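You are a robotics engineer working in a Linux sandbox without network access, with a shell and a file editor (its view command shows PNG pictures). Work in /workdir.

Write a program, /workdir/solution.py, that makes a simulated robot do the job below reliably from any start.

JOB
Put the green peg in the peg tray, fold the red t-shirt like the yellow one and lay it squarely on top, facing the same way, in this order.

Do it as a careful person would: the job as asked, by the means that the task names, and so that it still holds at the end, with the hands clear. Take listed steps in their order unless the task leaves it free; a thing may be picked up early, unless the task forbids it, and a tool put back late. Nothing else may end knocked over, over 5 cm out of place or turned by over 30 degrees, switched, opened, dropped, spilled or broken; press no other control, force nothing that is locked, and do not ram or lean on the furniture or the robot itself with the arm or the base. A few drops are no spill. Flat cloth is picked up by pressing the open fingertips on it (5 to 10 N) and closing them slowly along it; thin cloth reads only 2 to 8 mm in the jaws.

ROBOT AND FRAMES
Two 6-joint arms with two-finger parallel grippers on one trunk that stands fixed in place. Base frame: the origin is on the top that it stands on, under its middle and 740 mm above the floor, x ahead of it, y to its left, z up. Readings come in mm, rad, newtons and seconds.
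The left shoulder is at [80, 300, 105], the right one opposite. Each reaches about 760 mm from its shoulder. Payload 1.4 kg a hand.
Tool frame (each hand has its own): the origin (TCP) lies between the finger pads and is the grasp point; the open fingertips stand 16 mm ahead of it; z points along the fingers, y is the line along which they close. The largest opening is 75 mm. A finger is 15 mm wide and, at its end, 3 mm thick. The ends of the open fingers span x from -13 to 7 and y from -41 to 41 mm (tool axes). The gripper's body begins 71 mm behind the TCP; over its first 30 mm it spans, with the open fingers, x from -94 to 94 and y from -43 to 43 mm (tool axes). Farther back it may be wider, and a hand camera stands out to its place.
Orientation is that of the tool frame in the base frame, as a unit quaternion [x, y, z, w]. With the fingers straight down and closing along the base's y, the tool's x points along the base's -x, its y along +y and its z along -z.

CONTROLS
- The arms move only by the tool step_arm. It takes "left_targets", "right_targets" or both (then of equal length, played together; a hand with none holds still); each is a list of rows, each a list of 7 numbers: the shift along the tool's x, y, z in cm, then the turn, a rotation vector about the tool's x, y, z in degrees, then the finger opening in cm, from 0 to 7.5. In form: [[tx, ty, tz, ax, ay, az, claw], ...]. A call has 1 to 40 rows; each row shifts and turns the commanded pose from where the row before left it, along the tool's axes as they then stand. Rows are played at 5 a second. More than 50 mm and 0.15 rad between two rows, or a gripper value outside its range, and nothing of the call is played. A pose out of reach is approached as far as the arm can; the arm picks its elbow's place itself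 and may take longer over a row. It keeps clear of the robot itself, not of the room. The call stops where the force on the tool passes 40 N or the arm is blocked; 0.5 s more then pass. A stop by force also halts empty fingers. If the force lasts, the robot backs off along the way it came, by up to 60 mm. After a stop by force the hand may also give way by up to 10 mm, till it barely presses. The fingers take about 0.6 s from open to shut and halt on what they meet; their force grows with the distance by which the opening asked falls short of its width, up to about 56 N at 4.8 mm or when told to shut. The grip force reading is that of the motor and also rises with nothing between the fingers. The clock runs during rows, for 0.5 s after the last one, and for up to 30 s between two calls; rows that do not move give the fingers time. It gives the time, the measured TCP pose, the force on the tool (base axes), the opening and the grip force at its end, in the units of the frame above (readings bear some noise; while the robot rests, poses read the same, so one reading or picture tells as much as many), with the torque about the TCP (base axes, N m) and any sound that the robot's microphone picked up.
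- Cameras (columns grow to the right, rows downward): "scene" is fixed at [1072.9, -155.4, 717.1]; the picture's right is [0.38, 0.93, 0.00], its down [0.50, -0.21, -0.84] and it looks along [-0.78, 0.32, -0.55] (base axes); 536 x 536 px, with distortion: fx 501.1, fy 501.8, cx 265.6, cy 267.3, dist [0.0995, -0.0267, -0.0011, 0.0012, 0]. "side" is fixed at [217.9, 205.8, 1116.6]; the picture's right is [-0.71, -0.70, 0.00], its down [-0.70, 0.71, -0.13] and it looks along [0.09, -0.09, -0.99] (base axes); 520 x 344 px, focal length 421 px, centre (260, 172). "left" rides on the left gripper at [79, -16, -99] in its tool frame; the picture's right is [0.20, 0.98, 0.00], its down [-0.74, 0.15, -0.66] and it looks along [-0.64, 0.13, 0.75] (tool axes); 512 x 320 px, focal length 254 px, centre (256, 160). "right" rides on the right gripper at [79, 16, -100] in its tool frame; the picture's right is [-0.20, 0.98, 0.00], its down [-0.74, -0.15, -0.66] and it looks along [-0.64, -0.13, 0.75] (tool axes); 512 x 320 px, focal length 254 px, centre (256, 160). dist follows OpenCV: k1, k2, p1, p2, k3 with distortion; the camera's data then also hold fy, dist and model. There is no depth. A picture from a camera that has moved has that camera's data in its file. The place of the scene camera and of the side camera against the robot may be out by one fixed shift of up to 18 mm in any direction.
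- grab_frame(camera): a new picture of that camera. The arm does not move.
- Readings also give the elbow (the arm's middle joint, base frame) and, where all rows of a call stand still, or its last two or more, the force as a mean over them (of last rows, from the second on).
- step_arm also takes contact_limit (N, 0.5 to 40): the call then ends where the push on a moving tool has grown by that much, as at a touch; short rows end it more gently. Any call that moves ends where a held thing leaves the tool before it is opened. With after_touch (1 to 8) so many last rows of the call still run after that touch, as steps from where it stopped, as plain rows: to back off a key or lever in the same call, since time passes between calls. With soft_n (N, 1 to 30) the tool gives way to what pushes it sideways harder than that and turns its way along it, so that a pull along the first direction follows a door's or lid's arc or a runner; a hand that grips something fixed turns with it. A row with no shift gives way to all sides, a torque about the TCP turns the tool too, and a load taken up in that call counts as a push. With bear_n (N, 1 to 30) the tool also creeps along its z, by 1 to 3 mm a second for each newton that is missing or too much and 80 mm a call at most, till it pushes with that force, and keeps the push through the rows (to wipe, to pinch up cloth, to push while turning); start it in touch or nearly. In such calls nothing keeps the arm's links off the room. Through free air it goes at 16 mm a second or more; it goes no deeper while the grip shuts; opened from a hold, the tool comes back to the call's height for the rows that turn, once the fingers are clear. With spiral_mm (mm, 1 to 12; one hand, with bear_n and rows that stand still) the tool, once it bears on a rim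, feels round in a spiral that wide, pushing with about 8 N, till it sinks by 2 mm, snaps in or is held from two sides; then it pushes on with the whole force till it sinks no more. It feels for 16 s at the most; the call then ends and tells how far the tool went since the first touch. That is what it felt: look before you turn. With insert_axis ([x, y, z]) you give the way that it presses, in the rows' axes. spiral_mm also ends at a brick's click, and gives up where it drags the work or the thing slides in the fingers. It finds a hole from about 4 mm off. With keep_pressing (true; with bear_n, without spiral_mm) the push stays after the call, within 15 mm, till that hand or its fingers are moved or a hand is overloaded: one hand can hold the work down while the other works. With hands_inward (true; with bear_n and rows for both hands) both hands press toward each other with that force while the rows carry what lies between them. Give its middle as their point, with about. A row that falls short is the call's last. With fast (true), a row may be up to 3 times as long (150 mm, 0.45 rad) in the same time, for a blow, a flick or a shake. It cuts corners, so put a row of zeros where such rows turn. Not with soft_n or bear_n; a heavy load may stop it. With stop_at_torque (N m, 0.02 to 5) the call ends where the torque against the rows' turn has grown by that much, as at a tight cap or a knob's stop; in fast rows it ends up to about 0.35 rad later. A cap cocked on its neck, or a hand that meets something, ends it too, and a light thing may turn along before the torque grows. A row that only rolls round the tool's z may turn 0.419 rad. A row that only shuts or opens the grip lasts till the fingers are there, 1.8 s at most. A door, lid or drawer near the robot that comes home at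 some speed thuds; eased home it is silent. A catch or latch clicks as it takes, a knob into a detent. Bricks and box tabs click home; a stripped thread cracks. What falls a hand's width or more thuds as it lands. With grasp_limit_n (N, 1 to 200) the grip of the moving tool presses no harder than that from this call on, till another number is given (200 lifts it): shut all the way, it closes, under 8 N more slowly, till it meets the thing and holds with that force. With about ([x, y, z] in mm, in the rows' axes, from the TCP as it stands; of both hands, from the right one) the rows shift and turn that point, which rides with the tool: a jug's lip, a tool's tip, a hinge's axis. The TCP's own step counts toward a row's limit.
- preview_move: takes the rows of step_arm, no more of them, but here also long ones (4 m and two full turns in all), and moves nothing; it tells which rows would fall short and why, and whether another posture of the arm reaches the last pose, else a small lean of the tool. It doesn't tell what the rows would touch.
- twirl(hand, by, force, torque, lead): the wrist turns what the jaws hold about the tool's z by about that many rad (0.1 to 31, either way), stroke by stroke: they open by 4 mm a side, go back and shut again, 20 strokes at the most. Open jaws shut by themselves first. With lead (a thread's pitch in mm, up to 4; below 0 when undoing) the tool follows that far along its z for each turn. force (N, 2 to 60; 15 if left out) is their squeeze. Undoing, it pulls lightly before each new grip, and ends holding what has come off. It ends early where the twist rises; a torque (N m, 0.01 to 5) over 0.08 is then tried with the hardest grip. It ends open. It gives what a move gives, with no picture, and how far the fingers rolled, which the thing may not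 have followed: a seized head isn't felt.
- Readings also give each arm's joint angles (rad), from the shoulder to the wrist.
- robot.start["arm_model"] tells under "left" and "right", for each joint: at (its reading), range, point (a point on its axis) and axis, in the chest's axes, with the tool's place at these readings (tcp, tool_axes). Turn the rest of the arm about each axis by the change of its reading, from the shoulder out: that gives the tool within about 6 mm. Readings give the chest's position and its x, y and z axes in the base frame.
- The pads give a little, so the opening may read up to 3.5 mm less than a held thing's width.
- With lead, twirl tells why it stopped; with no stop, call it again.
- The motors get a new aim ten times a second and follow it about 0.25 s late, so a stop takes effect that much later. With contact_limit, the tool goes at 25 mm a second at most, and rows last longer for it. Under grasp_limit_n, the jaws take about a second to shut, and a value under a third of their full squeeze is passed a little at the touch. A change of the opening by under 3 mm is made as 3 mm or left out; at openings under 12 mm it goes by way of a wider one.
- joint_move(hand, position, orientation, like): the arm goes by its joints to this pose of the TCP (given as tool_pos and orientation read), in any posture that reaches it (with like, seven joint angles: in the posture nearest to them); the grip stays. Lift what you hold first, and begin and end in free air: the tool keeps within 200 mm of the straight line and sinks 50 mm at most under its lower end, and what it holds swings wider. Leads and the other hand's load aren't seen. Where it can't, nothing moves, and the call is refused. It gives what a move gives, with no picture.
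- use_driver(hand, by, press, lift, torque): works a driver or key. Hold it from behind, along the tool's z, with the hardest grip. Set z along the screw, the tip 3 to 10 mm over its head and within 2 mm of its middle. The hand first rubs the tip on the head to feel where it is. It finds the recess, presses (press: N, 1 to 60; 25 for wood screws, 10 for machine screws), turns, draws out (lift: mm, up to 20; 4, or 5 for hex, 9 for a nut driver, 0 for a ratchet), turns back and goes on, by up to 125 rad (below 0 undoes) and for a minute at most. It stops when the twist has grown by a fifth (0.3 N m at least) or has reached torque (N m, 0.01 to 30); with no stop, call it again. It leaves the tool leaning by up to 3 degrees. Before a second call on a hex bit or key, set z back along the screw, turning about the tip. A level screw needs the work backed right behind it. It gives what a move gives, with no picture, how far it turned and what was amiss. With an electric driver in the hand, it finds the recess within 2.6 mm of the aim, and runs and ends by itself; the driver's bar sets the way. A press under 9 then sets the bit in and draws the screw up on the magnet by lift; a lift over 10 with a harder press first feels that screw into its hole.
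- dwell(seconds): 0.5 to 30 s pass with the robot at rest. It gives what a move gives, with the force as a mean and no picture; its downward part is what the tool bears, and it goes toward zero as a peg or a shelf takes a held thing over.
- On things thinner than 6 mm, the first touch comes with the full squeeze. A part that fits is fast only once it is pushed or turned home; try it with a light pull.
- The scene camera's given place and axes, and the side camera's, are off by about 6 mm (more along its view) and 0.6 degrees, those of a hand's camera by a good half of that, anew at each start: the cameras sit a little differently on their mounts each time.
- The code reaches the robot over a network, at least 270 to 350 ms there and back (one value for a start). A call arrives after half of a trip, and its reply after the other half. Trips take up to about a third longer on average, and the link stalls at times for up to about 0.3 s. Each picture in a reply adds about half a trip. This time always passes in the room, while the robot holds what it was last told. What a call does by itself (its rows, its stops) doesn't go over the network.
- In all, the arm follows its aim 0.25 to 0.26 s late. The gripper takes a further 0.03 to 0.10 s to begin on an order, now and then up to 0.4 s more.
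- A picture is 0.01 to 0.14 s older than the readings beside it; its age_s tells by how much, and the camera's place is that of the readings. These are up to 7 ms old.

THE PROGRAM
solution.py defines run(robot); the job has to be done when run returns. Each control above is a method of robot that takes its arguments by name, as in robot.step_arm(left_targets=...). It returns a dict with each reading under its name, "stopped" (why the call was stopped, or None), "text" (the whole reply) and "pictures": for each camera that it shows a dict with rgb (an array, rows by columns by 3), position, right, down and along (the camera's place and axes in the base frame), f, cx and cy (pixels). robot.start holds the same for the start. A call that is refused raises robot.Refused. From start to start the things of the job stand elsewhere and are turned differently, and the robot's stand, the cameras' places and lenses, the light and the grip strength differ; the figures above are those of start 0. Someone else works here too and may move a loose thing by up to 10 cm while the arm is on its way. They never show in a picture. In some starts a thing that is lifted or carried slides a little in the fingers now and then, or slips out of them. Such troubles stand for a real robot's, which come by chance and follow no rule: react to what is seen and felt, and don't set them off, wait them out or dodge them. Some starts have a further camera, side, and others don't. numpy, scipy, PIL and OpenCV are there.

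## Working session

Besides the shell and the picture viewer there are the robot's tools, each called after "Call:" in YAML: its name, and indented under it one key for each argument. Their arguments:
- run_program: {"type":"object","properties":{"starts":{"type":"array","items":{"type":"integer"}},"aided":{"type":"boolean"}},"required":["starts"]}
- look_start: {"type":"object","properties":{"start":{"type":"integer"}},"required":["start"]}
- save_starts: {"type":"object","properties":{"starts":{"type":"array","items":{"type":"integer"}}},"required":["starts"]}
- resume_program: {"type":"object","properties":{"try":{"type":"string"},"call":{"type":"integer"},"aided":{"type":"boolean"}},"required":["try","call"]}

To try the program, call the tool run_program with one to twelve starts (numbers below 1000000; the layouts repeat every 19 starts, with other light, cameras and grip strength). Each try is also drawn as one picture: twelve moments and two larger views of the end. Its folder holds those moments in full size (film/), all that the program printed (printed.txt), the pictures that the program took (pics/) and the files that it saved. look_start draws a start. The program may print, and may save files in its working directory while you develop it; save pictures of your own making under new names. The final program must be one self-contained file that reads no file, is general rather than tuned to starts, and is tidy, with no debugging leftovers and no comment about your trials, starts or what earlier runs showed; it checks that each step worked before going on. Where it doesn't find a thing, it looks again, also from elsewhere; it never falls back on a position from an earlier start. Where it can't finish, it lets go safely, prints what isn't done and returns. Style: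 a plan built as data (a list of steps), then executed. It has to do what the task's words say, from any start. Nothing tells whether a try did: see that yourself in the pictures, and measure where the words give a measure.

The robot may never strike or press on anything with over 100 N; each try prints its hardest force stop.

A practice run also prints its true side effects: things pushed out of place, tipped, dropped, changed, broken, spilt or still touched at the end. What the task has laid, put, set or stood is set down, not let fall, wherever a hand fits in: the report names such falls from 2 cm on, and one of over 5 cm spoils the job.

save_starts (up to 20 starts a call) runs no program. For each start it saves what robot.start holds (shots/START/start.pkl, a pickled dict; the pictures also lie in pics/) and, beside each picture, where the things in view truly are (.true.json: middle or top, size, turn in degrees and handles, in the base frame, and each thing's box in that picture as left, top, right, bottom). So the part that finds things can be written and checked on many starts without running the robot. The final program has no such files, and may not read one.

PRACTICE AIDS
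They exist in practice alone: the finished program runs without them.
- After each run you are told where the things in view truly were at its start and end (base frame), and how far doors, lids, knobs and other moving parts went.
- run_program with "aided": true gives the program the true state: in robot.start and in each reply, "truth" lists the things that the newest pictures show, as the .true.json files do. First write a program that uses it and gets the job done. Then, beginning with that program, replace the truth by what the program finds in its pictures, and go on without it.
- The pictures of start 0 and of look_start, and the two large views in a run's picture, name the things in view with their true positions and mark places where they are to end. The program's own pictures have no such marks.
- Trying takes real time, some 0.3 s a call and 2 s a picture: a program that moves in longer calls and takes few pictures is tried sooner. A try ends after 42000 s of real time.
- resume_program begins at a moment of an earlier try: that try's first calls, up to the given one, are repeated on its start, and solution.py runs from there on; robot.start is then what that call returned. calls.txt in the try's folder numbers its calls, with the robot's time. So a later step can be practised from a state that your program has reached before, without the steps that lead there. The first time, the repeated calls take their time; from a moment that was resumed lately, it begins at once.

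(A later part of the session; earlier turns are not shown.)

View /workdir/dev/o0.png

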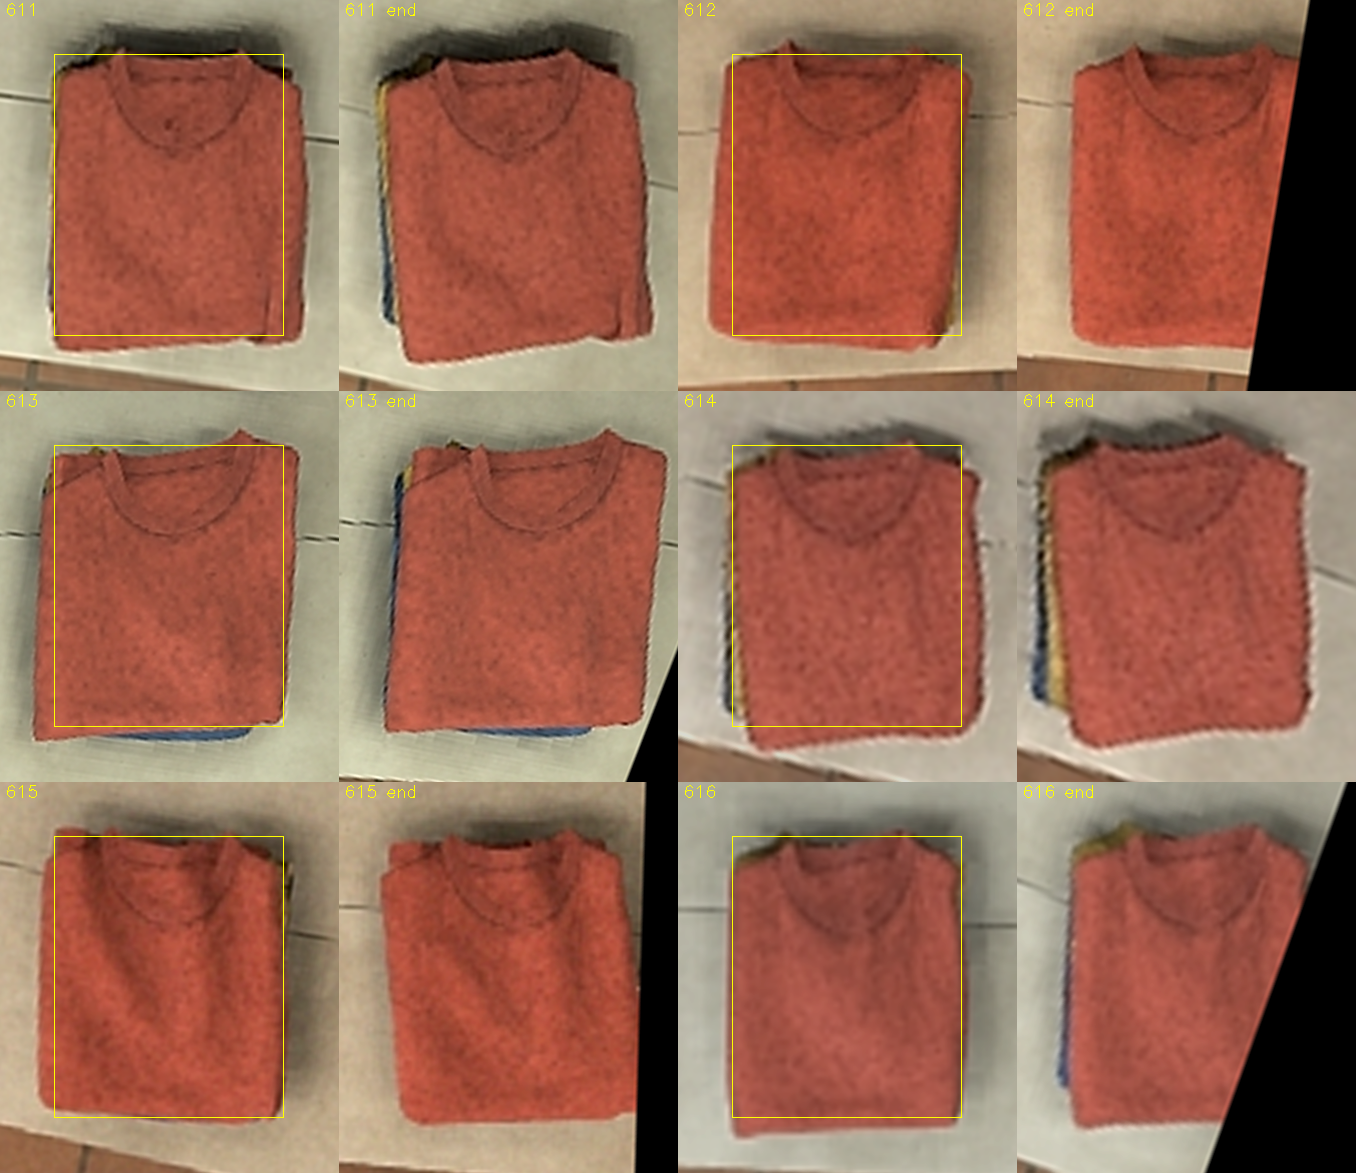

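View /workdir/dev/o1.png

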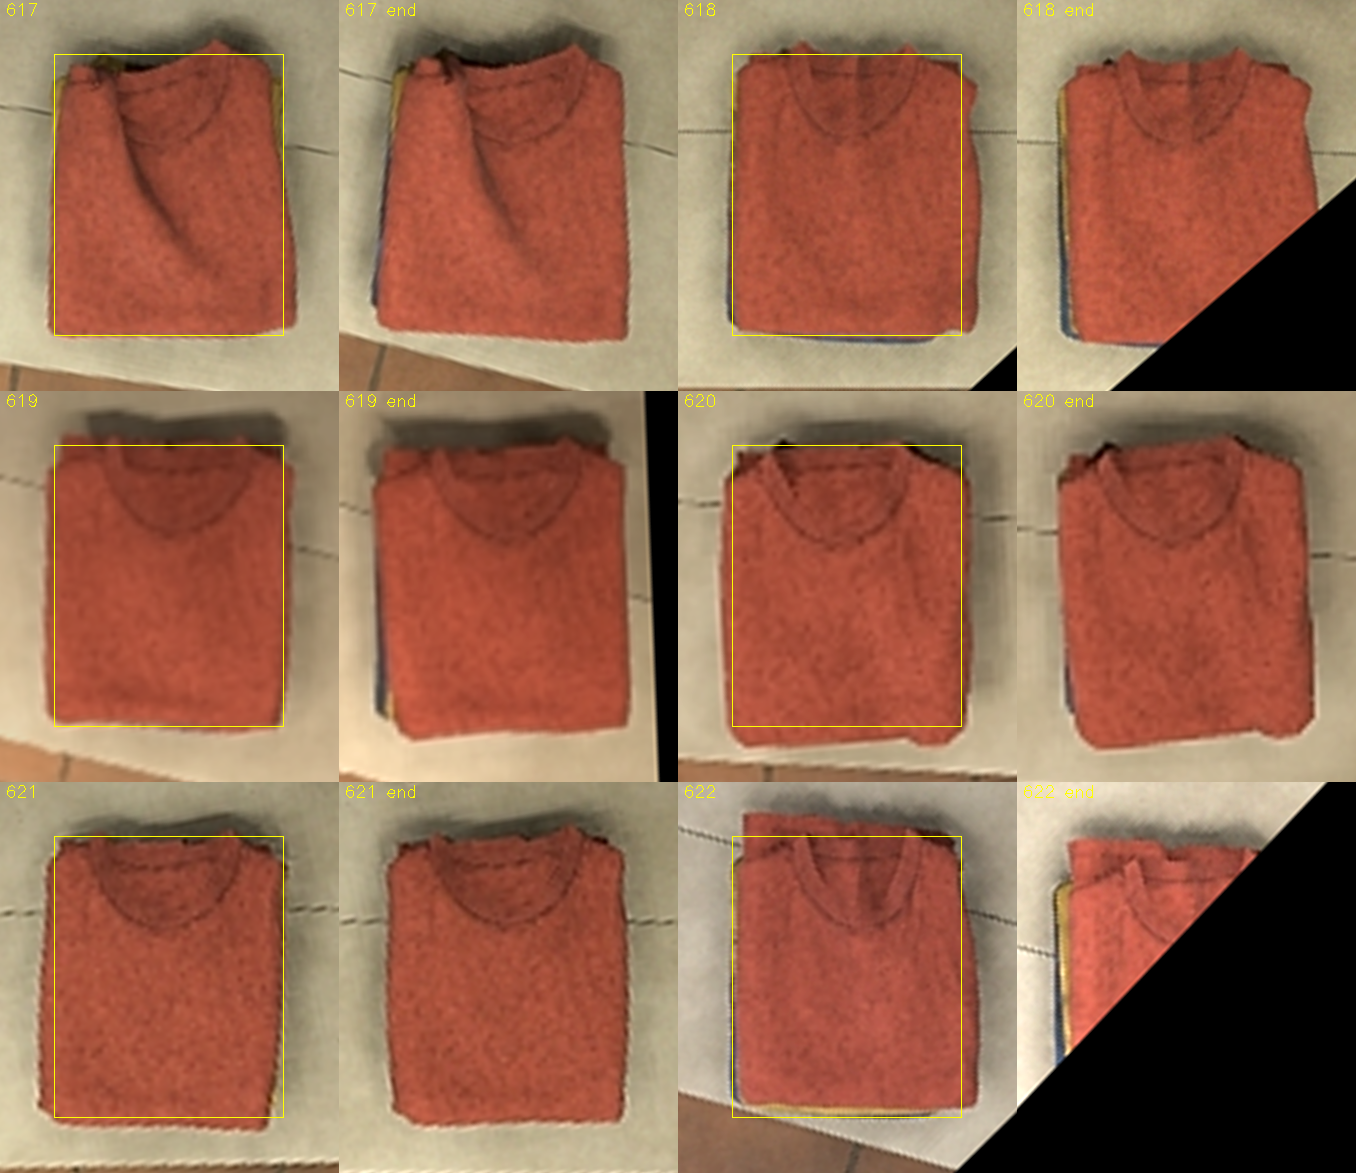

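```bash
cd /workdir; wc -l src/*.py; cat src/5_job*
```

```text
  215 src/1_kin.py
  196 src/2_arms.py
  248 src/3_see.py
  253 src/4_work.py
  462 src/5_job.py
   90 src/dbg.py
    4 src/run.py
 1468 total


# ----------------------------------------------------------------------------------- the job

PEG_SIZE, TRAY_SIZE, PILE_SIZE = (100.0, 18.0), (150.0, 85.0), (216.0, 176.0)
PEG_TOP, TRAY_FLOOR, TRAY_TOP, PILE_TOP, PACKET_TOP = 16.0, 5.0, 30.0, 42.0, 64.0
HALF_LENGTH, SIDE_FOLD, SIDE_SPAN, PILE_PRESS = 219.0, 90.0, 133.0, 14.0
FOLDED = np.array([[-108, -88], [92, -88], [108, -48], [100, 0], [108, 48], [92, 88], [-108, 88]], float)

# How the spread t-shirt lies: its outline, the direction from hem to collar, the nearer neck point, and its length.
Lie = namedtuple("Lie", "outline up neck length")

# How the halved t-shirt lies: a point on its fold, the directions toward the collar and along the fold, away from
# the table's edge, and the middle of the collar.
Half = namedtuple("Half", "fold up side neck")


def pair(middle, angle, span):
    return {"left": middle + toward(angle) * span / 2, "right": middle - toward(angle) * span / 2}


def stages(start, end, step):
    return np.linspace(start, end, math.ceil(length(end - start) / step) + 1)


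def lifting(pinches, top, turn):
    """Stations from the pinches up to the places top, rising first."""
    stations = []
    for part, rise in ((0.0, 0.2), (0.1, 0.45), (0.3, 0.75), (0.6, 0.97)):
        start = {hand: pinch.point for hand, pinch in pinches.items()}
        lines = [places["left"] - places["right"] for places in (start, top)]
        middle = sum((1 - part) * start[hand] + part * top[hand] for hand in HANDS) / 2
        span = length(lines[0] * FLAT) + (length(lines[1] * FLAT) - length(lines[0] * FLAT)) * part
        places = pair(middle * FLAT, bearing(lines[0]) + turn * (part + rise) / 2, span)
        stations.append(Station({hand: places[hand] + rise * top[hand][2] * UP for hand in HANDS}, turn * (part + rise) / 2))
    return stations


class Job(Bench):
    """The steps of the job, each with the check that tells from the overview whether it is done."""

    def __init__(self, robot):
        super().__init__(robot)
        self.tray = self.pile = self.home = self.middle = None
        self.goes, self.spreads, self.pile_moved, self.laid = 0, 0, False, False

    # The peg

    def green_at_tray(self):
        """The green cells in and on the tray, from its middle and in its axes."""
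        green = (GRID[self.map(["green"], TRAY_FLOOR + PEG_TOP) > 0] - self.tray.centre) @ turned(self.tray.angle)
        green = green[(np.abs(green[:, :2]) < np.divide(self.tray.size, 2) + (20, 0)).all(1)]
        return green if len(green) * CELL ** 2 > 500 else green[:0]

    def peg_in_tray(self):
        """Whether the peg lies in the tray with both ends clear of the rim, going by the end farther from the camera."""
        self.tray = self.find_box(TRAY_COLOURS, (0, TRAY_TOP), TRAY_SIZE)
        self.find_pile()
        beyond = self.green_at_tray()[:, 0] * np.sign((self.tray.centre - self.views[0].position) @ toward(self.tray.angle))
        return len(beyond) > 0 and abs(np.percentile(beyond, 99.8) - PEG_SIZE[0] / 2) < 17

    def hold_on(self, peg):
        """Where to take the peg: as near its middle as the robot's own body allows, with more to spare at each go."""
< truncated lines 153-284 >
...ure(["left"]), 4 * UP - 30 * way)
        arms.move([Leg([posture], 72, 14), Leg([arms.raised(posture, 130)], 72)])
        self.pile = self.home

    def has_room(self):
        self.find_pile()
        return self.room() > 470

    def make_room(self):
        self.draw_pile(self.pile.centre + (530 - self.room()) * ALONG, self.pile.angle)

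    def near_place(self):
        """Where both hands reach the pile, next to the t-shirt."""
        return at(np.clip(np.percentile(self.cloth()[:, 0], 97) + 112, 395, 430), self.edge + 160)

    def pile_is_near(self):
        self.find_pile()
        return (np.abs(self.pile.centre - self.near_place())[:2] < (24, 30)).all()

    def fetch_pile(self):
        self.draw_pile(self.near_place(), math.radians(88))

    def pile_is_home(self):
        self.find_pile()
        if length((self.home.centre - self.pile.centre) * FLAT) > 42:
            return False
        if max(self.lag(self.pile.centre, way, self.views) for way in (ALONG, -ALONG)) > 40:
            raise Stuck("its lowest t-shirt sticks out")
        return True

    def return_pile(self):
        if not self.laid:
            self.draw_pile(self.home.centre, self.home.angle)
        elif (self.home.centre - self.pile.centre) @ ALONG > 30:
            self.push_pile()
        else:
            raise Stuck("it stands to one side of its place")

    # The t-shirt

    def heap_is_open(self):
        return cv2.contourArea(np.float32(self.cloth()[:, :2])) > 68000

    def open_heap(self):
        """Lift the heap by its far ends, let it hang past the table's edge and draw it back over that edge.

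        The left hand keeps to the flank of its end, so that it takes no second fold with it.
        """
        outline, edge = self.cloth(2, 20), self.edge
        gaps = np.linalg.norm(outline[::2, None] - outline[::2], axis=2)
        ends = sorted(outline[::2][list(np.unravel_index(gaps.argmax(), gaps.shape))], key=lambda end: end @ at(1, 1))
        ends = [farthest(outline, end - other) for end, other in (ends, ends[::-1])]
        line = unit(ends[1] - ends[0])
        flank = crossing(outline, ends[1] - 18 * line, left_of(line))
        pinches = {"right": Pinch(ends[0] + 14 * line + UP, line, 55, 10 * line),
                   "left": Pinch(flank - 10 * left_of(line) + UP, left_of(line), 55, -10 * line)}
        span, middle, last = gaps.max() + 25, np.clip(self.room() - 280, 200, 230), min(edge + 305, -50)
        way = [(edge - 75, 315, 0), (edge - 75, 185, 0), (edge - 20, 75, 0), (edge + 80, 38, 0), (edge + 180, 36, 0.04),
               (last - 37, 30, 0.14), (last, 10, 0.2)]
        stations = [Station(pair(at(middle, inward, up), angle, span - 2 * index), angle - bearing(line))
                    for index, (inward, up, angle) in enumerate(way)]
        route = [Leg(lifting(pinches, stations[0].places, -bearing(line)) + stations, 0)]
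        self.take(pinches, route, 14)
        self.lead(route)
        self.release(stations[-1], 50)

    def lie(self):
        outline = self.cloth()
        corner = farthest(outline, at(-1, -0.8))
        seam, along_seam = line_through(stretch(outline, corner, -40, -190))
        hem, along_hem = line_through(stretch(outline, corner, 40, 190))
        up = unit(along_seam - left_of(along_hem))
        neck = farthest(outline[np.abs((outline - seam) @ left_of(up) - 105) < 45], up - 0.25 * left_of(up))
        return Lie(outline, up, neck, abs((neck - hem) @ left_of(along_hem)))

    def lies_spread(self):
        return self.spreads > 0 and self.lie().length > (372 if self.spreads < 3 else 335)

    def spread(self):
        """Hang the t-shirt from a hem corner and the sleeve on its side, and draw it face up over the table's edge."""
        outline, edge = self.cloth(), self.edge
        sleeve = farthest(outline[outline[:, 0] > outline[:, 0].mean()], at(0.5, 1))
        hem = farthest(outline, at(-1, 0.9)) if self.spreads else farthest(outline[outline[:, 1] < edge + 180], at(1, -0.35))
        line = unit(sleeve - hem)
        if hem[1] < edge + 10:
            hem = hem + line * (edge + 10 - hem[1]) / line[1]
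        inside = left_of(line) * np.sign(left_of(line) @ (outline.mean(0) - hem))
        pinches = {"right": Pinch(hem + 20 * inside + 28 * line + 3 * UP, line, 46, 8 * inside, sweep=23 * line),
                   "left": Pinch(sleeve + 20 * inward_at(outline, sleeve) + 2 * UP, left_of(line), 46,
                                 8 * inward_at(outline, sleeve))}
        span = max(length(pinches["right"].point + 23 * line - pinches["left"].point) - 5, 290)
        rise, last, start = 50, min(edge + 305, -45), np.clip(self.room() - 420, 100, 130)
        way = [(edge - 70, 310, 0, rise), (edge - 70, 180, 0, rise), (edge - 25, 70, 0.45 * rise, 0.8 * rise),
               (edge + 70, 38, 0.85 * rise, 0.45 * rise), (edge + 190, 36, rise, 15), (last - 35, 30, rise, 5), (last, 10, rise, 0)]
        stations = []
        for inward, up, ahead, above in way:
            ahead = min(ahead, 0.5 * (start + span - 245) - 72 - inward)
            along = math.sqrt(span ** 2 - ahead ** 2 - above ** 2)
            stations.append(Station({"right": at(start, inward, up), "left": at(start + along, inward + ahead, up + above)},
                                    math.atan2(ahead, along) - bearing(line)))
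        route = [Leg(lifting(pinches, stations[0].places, -bearing(line)) + stations, 0)]
        self.take(pinches, route)
        self.spreads += 1
        self.lead(route)
        self.release(stations[-1], 46)

    def lies_halved(self):
        return self.middle is not None and 190 < np.ptp(np.percentile(self.cloth(8)[:, 0], (2, 98))) < 285

    def fold_in_half(self):
        """Lift the t-shirt by the line across its middle and lay it down with the hem half underneath."""
        if self.middle is not None and not self.lies_spread():
            raise Stuck("the t-shirt lies neither spread nor halved")
        (outline, up, neck, _), edge = self.lie(), self.edge
        across, middle = left_of(up), neck - HALF_LENGTH * up
        right, left = (crossing(outline, middle, side * across) - 22 * side * across for side in (-1, 1))
        right += across * max(0, edge + 26 - right[1])
        beside = (neck - right) @ across
        left = right + across * min(np.clip(beside - 164 - edge, 185, 265), length(left - right))
        pinches = {"left": Pinch(left + 3 * UP, up, 42, least=2.9),
                   "right": Pinch(right + 3 * UP, up, 42, 8 * across, 2.9)}
        span, start = length(left - right) + 12, (left + right) / 2
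        inmost = np.clip(edge + 80 + length(left - right) - beside, -108, -80)
        end = at(max(103, 172 + 0.75 * inmost), inmost - span / 2)
        top = end + 260 * ALONG
        lift = [Station(pair((1 - part) * start + part * top + height * UP, bearing(across) - part * bearing(up), span),
                        -part * bearing(up), hinge=across)
                for part, height in ((0, 50), (0.05, 120), (0.3, 200), (0.7, 255), (1, 252))]
        way = [(228, 222, 0.24), (185, 190, 0.48), (135, 152, 0.6), (75, 100, 0.6), (28, 45, 0.6), (0, 20, 0.6)]
        laying = [Station(pair(end + ahead * ALONG + height * UP, math.pi / 2, span), -bearing(up), -UP + lean * ALONG, across)
                  for ahead, height, lean in way]
        self.take(pinches, [Leg(lift + laying, 0)])
        self.middle = end + 100 * ALONG + ((neck - start) @ across + 48) * INWARD
        self.lead([Leg(lift, 0, 40)])
        self.lead([Leg(laying, 0, 32)])
        self.release(laying[-1], 30, -26 * ALONG)

    def misses_at_pile(self, ending):
        """Touch the pile in the attitude of the ending posture, and see from its edges how far each hand misses there."""
        arms, pile, misses = self.arms, self.pile, {}
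        middle = sum(pose_of(hand, joints)[0] for hand, joints in ending.items()) / 2
        self.touch(arms.shifted(ending, pile.centre * FLAT - 45 * left_of(toward(pile.angle)) + PILE_TOP * UP - middle), 0, 5)
        for hand in HANDS:
            tip = arms.pose(hand)[0]
            rise = np.clip(tip[2] - PILE_TOP, -25, 25)
            seen = self.map(["yellow"], PILE_TOP + rise - 7, [self.grab(hand)])
            misses[hand] = self.displacement(seen, "yellow", pile.centre[2], tip, np.zeros(3)) + (rise + 3) * UP
        arms.park()
        return misses

    def lies_on_pile(self):
        """Whether the t-shirt's edges lie at the pile's, and its collar, if it can be made out, in the middle."""
        if not self.laid:
            return False
        local, up = (self.cloth(PACKET_TOP) - self.pile.centre) @ turned(self.pile.angle), toward(self.pile.angle)
        ends = np.percentile(local[:, :2], (4, 96), axis=0) * [[-1], [1]]
        aside, clarity = self.views[0].collar(self.pile.centre * FLAT + (ends[1, 0] - 5) * up + PACKET_TOP * UP, up, 60)
        return np.abs(ends - np.divide(self.pile.size, 2)).max() < 25 and (length(aside) < 30 or clarity < 0.2)

    def half(self):
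        outline = self.cloth(8)
        fold, side = line_through(stretch(outline, crossing(outline, self.middle, -ALONG), -100, 60))
        up = -left_of(side)
        tip = farthest(outline[np.abs((outline - self.middle) @ side + 48) < 28], up - 0.25 * side)
        neck = self.middle + ((tip - self.middle) @ up - 8) * up + 8 * UP
        aside, clarity = self.views[0].collar(neck, up, 36)
        return Half(fold, up, side, neck + aside * (clarity > 0.2))

    def side_pinches(self, half):
        """The two pinches on the line along which the nearer side is folded."""
        fold, up, side, neck = half
        foot = fold + side * ((neck - fold) @ side - SIDE_FOLD) + 22 * up
        foot += side * np.clip(self.edge + 30 - min(foot[1], foot[1] + SIDE_SPAN * up[1]), 0, 14)
        return {"right": Pinch(foot + 4 * UP, side, 50, 8 * up, 3.2, pointing=0.45 * up - UP),
                "left": Pinch(foot + SIDE_SPAN * up + 4 * UP, -side, 50, -15 * up, 4.3, pointing=-0.3 * up - UP)}

    def way_to_pile(self, half, start):
        """The stations that lift the t-shirt from start, draw its far side onto the pile, and lay its middle back."""
        fold, up, side, neck = half
        heading, taut = self.pile.angle - 0.04, SIDE_SPAN + 8
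        collar, across, turn = toward(heading), left_of(toward(heading)), heading - bearing(up)
        centre = self.pile.centre * FLAT + PILE_TOP * UP + collar * (21 + (taut - (neck - fold) @ up) / 2)

        def station(beyond, height, lead=0.0):
            places = pair(centre + beyond * across + height * UP + 21 * lead * collar, heading, taut)
            places["right"] += 8 * lead * (across + UP)
            return Station(places, turn, hinge=up)

        far = np.clip(self.pile.centre[0] - 500, -95, -65)
        inward = [station(*one) for one in ((far, 330), (far / 2, 290), (25, 225, 0.5), (85, 212, 1), (124, 186, 1), (137, 164, 1))]
        outward = [station(*one) for one in ((86, 159, 1), (22, 103, 0.7), (4, 54, 0.3), (-42, 42), (-65, 24))]
        top = sum(inward[0].places.values()) / 2
        lift = [Station(pair((1 - part) * start + part * top * FLAT + back * side + rise * top[2] * UP,
                             bearing(up) + swing * turn, SIDE_SPAN + 4), swing * turn, hinge=up)
                for part, back, rise, swing in ((0, 5, 0.15, 0), (0, 25, 0.4, 0), (0.1, 60, 0.7, 0.05), (0.4, 50, 0.95, 0.35),
                                                (0.7, 25, 1, 0.7))]
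        return lift, inward, outward, across

    def lay_on_pile(self):
        """Lift the halved t-shirt by one side fold, and lay it on the pile with both its sides underneath."""
        if self.laid or not self.lies_halved():
            raise Stuck("the t-shirt lies neither halved on the table nor squarely on the pile")
        half = self.half()
        posture, self.pinches = self.stance(self.side_pinches(half), ways=(1,))
        lift, inward, outward, across = self.way_to_pile(half, sum(pinch.point for pinch in self.pinches.values()) / 2 * FLAT)
        goals = [{hand: goal_at(one, hand, pinch, 0) for hand, pinch in self.pinches.items()} for one in lift + inward + outward]
        there = self.misses_at_pile(self.arms.through(posture, goals)[0][-1])

        view = self.line_up(posture, 6, {"left": 50 * half.side + 18 * half.up + 22 * UP})["left"]
        aside, clarity = view.collar(half.neck + self.misses["left"], half.up, 30)
        if clarity > 0.25:
            self.misses = {"left": self.misses["left"] + aside, "right": self.misses["right"] + aside / 2}
        self.pinch(posture)
        self.lead([Leg(lift[:3], 0, 40)])
        self.misses = there
        self.lead([Leg(lift[3:] + inward[:1], 0, 40)])
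        self.lead([Leg(inward[1:], 0, 30)])
        self.lead([Leg(outward, 0, 28)])
        self.laid = True
        self.release(outward[-1], 32, -26 * across)


# ---------------------------------------------------------------------------------- the plan

# A step: what it achieves, how, how to tell that it is done, and the earlier step without which it is left out.
Step = namedtuple("Step", "words act done needs", defaults=(None,))
TRIES = 5

PLAN = [
    Step("put the green peg in the tray", Job.put_peg, Job.peg_in_tray),
    Step("make room for the red t-shirt", Job.make_room, Job.has_room),
    Step("open the heap", Job.open_heap, Job.heap_is_open, Job.make_room),
    Step("spread the t-shirt face up", Job.spread, Job.lies_spread, Job.open_heap),
    Step("fold it in half", Job.fold_in_half, Job.lies_halved, Job.spread),
    Step("bring the pile within reach of both hands", Job.fetch_pile, Job.pile_is_near, Job.fold_in_half),
    Step("fold its sides and lay it squarely on the pile", Job.lay_on_pile, Job.lies_on_pile, Job.fetch_pile),
    Step("put the pile back in its place", Job.return_pile, Job.pile_is_home),
]


def work_at(job, step):
    """Work at a step until it is seen to be done.  Returns what stood in its way, or None."""
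    trouble, fresh = None, bool(job.views)
    for job.goes in range(TRIES + 1):
        try:
            if trouble:
                job.let_go()
            if trouble or not fresh:
                job.look(isinstance(trouble, Unseen))
            trouble, fresh = None, False
            if step.done(job):
                return None
            if job.goes < TRIES:
                step.act(job)
        except Stuck as reason:
            return reason
        except (Setback, ValueError, IndexError, cv2.error) as error:
            trouble = error
    return trouble or "it did not come out right"


def execute(job):
    undone = {}
    for step in PLAN:
        trouble = "an earlier step failed" if step.needs in undone else work_at(job, step)
        if trouble:
            undone[step.act] = "Not done: %s (%s)." % (step.words, trouble)
    print("\n".join(undone.values()) or "Done.")
```

```bash
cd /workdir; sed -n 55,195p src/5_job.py
```

```text
    def peg_in_tray(self):
        """Whether the peg lies in the tray with both ends clear of the rim, going by the end farther from the camera."""
        self.tray = self.find_box(TRAY_COLOURS, (0, TRAY_TOP), TRAY_SIZE)
        self.find_pile()
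        beyond = self.green_at_tray()[:, 0] * np.sign((self.tray.centre - self.views[0].position) @ toward(self.tray.angle))
        return len(beyond) > 0 and abs(np.percentile(beyond, 99.8) - PEG_SIZE[0] / 2) < 17

    def hold_on(self, peg):
        """Where to take the peg: as near its middle as the robot's own body allows, with more to spare at each go."""
        places = peg.centre - 8 * UP + np.outer(np.arange(-36, 37, 3), toward(peg.angle))
        return max(places, key=lambda place: min(14 * self.goes, leeway(place)) - 0.2 * length(place - peg.centre))

    def take_peg(self):
        """Take the peg from the table or off the tray's rim.

        Returns the hand's miss there, and how far the peg's middle lies toward the camera's side of the hand.
        """
        arms, (rise, opening) = self.arms, (10, 32) if len(self.green_at_tray()) else (0, 52)
        peg = seen = self.find_box(["green"], (rise + 6, rise + PEG_TOP - 4), PEG_SIZE)
        posture, pinches = self.stance({"left": Pinch(self.hold_on(peg), left_of(toward(peg.angle)))})
        arms.travel(arms.shifted(posture, 62 * UP + 14 * left_of(pinches["left"].closing)), 70)
        for glance in range(3):
            last, seen = seen, self.find_again(self.grab("left"), ["green"], seen)
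            if glance and length(seen.centre - last.centre) < 9:
                break
            closing = left_of(toward(seen.angle))
            closing *= np.sign(closing @ pinches["left"].closing)
            posture = arms.through(posture, [{"left": gripping(self.hold_on(seen), closing)}])[0][0]
            self.settle(posture, opening)
        arms.move([Leg([arms.shifted(posture, 6 * UP)], opening, 14), Leg([posture], opening, 8), Leg([posture], 0)],
                  grasp_limit_n=25)
        if not 11 < arms.opening("left") < PEG_SIZE[1] + 1:
            raise Setback("the fingers do not hold just the peg")
        self.taken = posture
        return np.clip((seen.centre - peg.centre) * FLAT, -25, 25), (seen.centre - self.hold_on(seen)) @ left_of(closing)

    def put_peg(self):
        """Look into the tray with the peg in hand, and set it down beside the peg that lies there."""
        arms, (miss, slid) = self.arms, self.take_peg()
        tray = self.tray._replace(centre=self.tray.centre + miss / 2)
        posture, pinches = self.stance({"left": Pinch(tray.centre * FLAT + 10 * UP, left_of(toward(tray.angle)))})
        closing = pinches["left"].closing
        arms.travel(arms.shifted(posture, 95 * UP + 42 * left_of(closing) - 76 * closing), 0)
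        if arms.opening("left") < 11:
            raise Setback("the peg slipped from the fingers")
        view = self.grab("left")
        tray = self.find_again(view, TRAY_COLOURS[:2], tray)
        closing = left_of(toward(tray.angle)) * np.sign(left_of(toward(tray.angle)) @ closing)
        other = GRID[(view.map(["blue"], 18) > 0) & (np.linalg.norm(GRID - tray.centre * FLAT, axis=2) < 70)]
        aside = -10 * np.sign((other.mean(0) - tray.centre) @ closing) if len(other) > 30 else 0
        tip = arms.pose("left")[0]
        ahead = (GRID[view.map(["green"], tip[2] + 3) > 0] - tip) @ left_of(closing)
        if abs(slid) < 12 and len(ahead) > 20:
            slid = np.clip(np.percentile(ahead, 99.5) - PEG_SIZE[0] / 2, -30, 30)
        place = tray.centre * FLAT + aside * closing - slid * left_of(closing) + 10 * UP
        posture = arms.through(posture, [{"left": gripping(place, closing)}])[0][0]
        arms.move([Leg([arms.shifted(posture, 60 * UP)], 0, 25)])
        self.settle(arms.shifted(posture, 8 * UP), 0)
        arms.move([Leg([arms.shifted(posture, 6 * UP)], 0, 14), Leg([posture], 0, 8), Leg([posture], 27),
                   Leg([arms.shifted(posture, 50 * UP)], 27, 20)], grasp_limit_n=200)
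        self.offset, self.taken = self.offset + np.clip(0.6 * miss + 0.4 * (tray.centre - self.tray.centre), -25, 25), None

    # The pile

    def find_folded(self, colour, height):
        """The folded t-shirt of that colour, with its angle toward the collar, or None."""
        field = self.map([colour], height)
        field[GRID[..., 1] > -20] = np.minimum(field[GRID[..., 1] > -20], 0)
        outlines = blobs(field, 6000)
        if not outlines or (field > 0).sum() * CELL ** 2 < 12000:
            return None
        centre, angle = outlines[0].mean(0), math.pi / 2
        for step, reach in ((4, 70), (1, 8)):
            centre, angle, _ = fit_shape(field, FOLDED, centre, angle + np.radians(step * np.arange(-7, 8)), reach, 200)
        return Box(centre * FLAT + height * UP, angle, PILE_SIZE)

    def find_pile(self):
        seen = self.laid and self.find_folded("red", PACKET_TOP) or self.find_folded("yellow", PILE_TOP - 3)
        if not seen:
            raise Unseen("the pile is not in view")
        if not self.laid or length((seen.centre - self.pile.centre) * FLAT) > 35:
            self.pile = seen
        self.arms.boxes = [box for box in (self.tray, self.pile) if box]
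        if not self.pile_moved:
            self.home = self.pile

    def room(self):
        """How far along the table is free up to the pile."""
        return (self.pile.centre + corners_of(self.pile.size) @ turned(self.pile.angle)[:, :2].T)[:, 0].min() - 5

    def lag(self, centre, way, views):
        """How far the lowest t-shirt stays behind the one on it, which lies at centre and goes that way."""
        lags = [0.0]
        for view in views:
            local = (GRID[view.map(["blue"], PILE_TOP / 2) > 0] - centre) @ turned(bearing(-way))
            shown = (np.abs(local[:, :2] - (110, 0)) < (110, 70)).all(1).sum() * CELL ** 2 / 140
            ray = centre - 88 * way - view.position
            lags.append((shown + PILE_TOP / 2 * (ray @ way) / ray[2]) * (shown > 3))
        return max(lags)

    def draw_pile(self, goal, angle):
        """Slide the pile to goal under the closed left fingertips, and turn it to angle on the way.

        The pile swings into line behind the fingertips.  It goes in short stages, as its t-shirts grip each other
        anew at each pause, and no farther once the lowest one is seen to stay behind.
        """
        arms, way, self.pile_moved = self.arms, unit((goal - self.pile.centre) * FLAT), True
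        lag, turn = self.lag(self.pile.centre, way, self.views), np.clip(angle - self.pile.angle, -0.25, 0.25)
        top = PILE_TOP * UP - 11 * INWARD - lag * way * (lag > 15)
        places = stages(self.pile.centre * FLAT + top + 42 * turned(-turn) @ way, goal * FLAT + top + 69 * way, 33)
        posture, spots = self.stance({"left": Pinch(places[0], left_of(unit((places.mean(0) - FOOT["left"]) * FLAT)))})
        postures = arms.through(posture, [{"left": gripping(place, turned(part) @ spots["left"].closing)}
                                          for place, part in zip(places, np.linspace(0, turn, len(places)))])[0]
        self.touch(posture, 0, PILE_PRESS)
        for posture in postures[1:]:
            ahead, eased = pressing(posture, PILE_PRESS), pressing(arms.shifted(posture, -14 * way), PILE_PRESS)
            arms.move([Leg([ahead], 0, 14), Leg([ahead], 0, rows=2), Leg([eased], 0, 14)])
            centre = arms.pose("left")[0] - top * FLAT - 42 * way
            if self.lag(centre, way, [self.grab(camera) for camera in self.fixed]) > lag + 15:
                break
        posture = arms.shifted(arms.posture(["left"]), 25 * UP)
        arms.move([Leg([posture], 0, 14), Leg([arms.raised(posture, 130)], 0)])

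    def push_pile(self):
        """Push the pile home by the middle of its lowest t-shirt, with the open left fingertips brushing the table.

        The camera's side of the hand leads, as only that side is steep enough to pass under the t-shirts above.
        """
        arms, pile, miss = self.arms, self.pile, self.misses["left"] * FLAT
        way = toward(np.clip(bearing(self.home.centre - pile.centre), -0.25, 0.25))
        closing, pointing, arms.boxes = -left_of(way), 0.22 * way - UP, arms.boxes[:-1]
        start = pile.centre * FLAT + 94 * left_of(toward(pile.angle)) - 42 * way + miss
        posture = {"left": arms.solve_afresh("left", gripping(start, closing, pointing))}
        self.touch(posture, 72, 4)
        level = aim = arms.pose("left")[0][2] + 1
        for index, middle in enumerate(stages(start + 102 * way, self.home.centre * FLAT + miss, 42)):
            facing = left_of(pose_of("left", posture["left"])[1][:, 1])
            posture = arms.through(posture, [{"left": gripping(middle - 102 * facing + aim * UP, closing, pointing)}])[0][0]
            arms.move([Leg([posture], 72, 14)])
            aim = np.clip(aim - np.clip(0.9 * (arms.pose("left")[0][2] - level), -2, 8) * (index > 0), level - 16, level + 2)
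        posture = arms.shifted(arms.posture(["left"]), 4 * UP - 30 * way)
```

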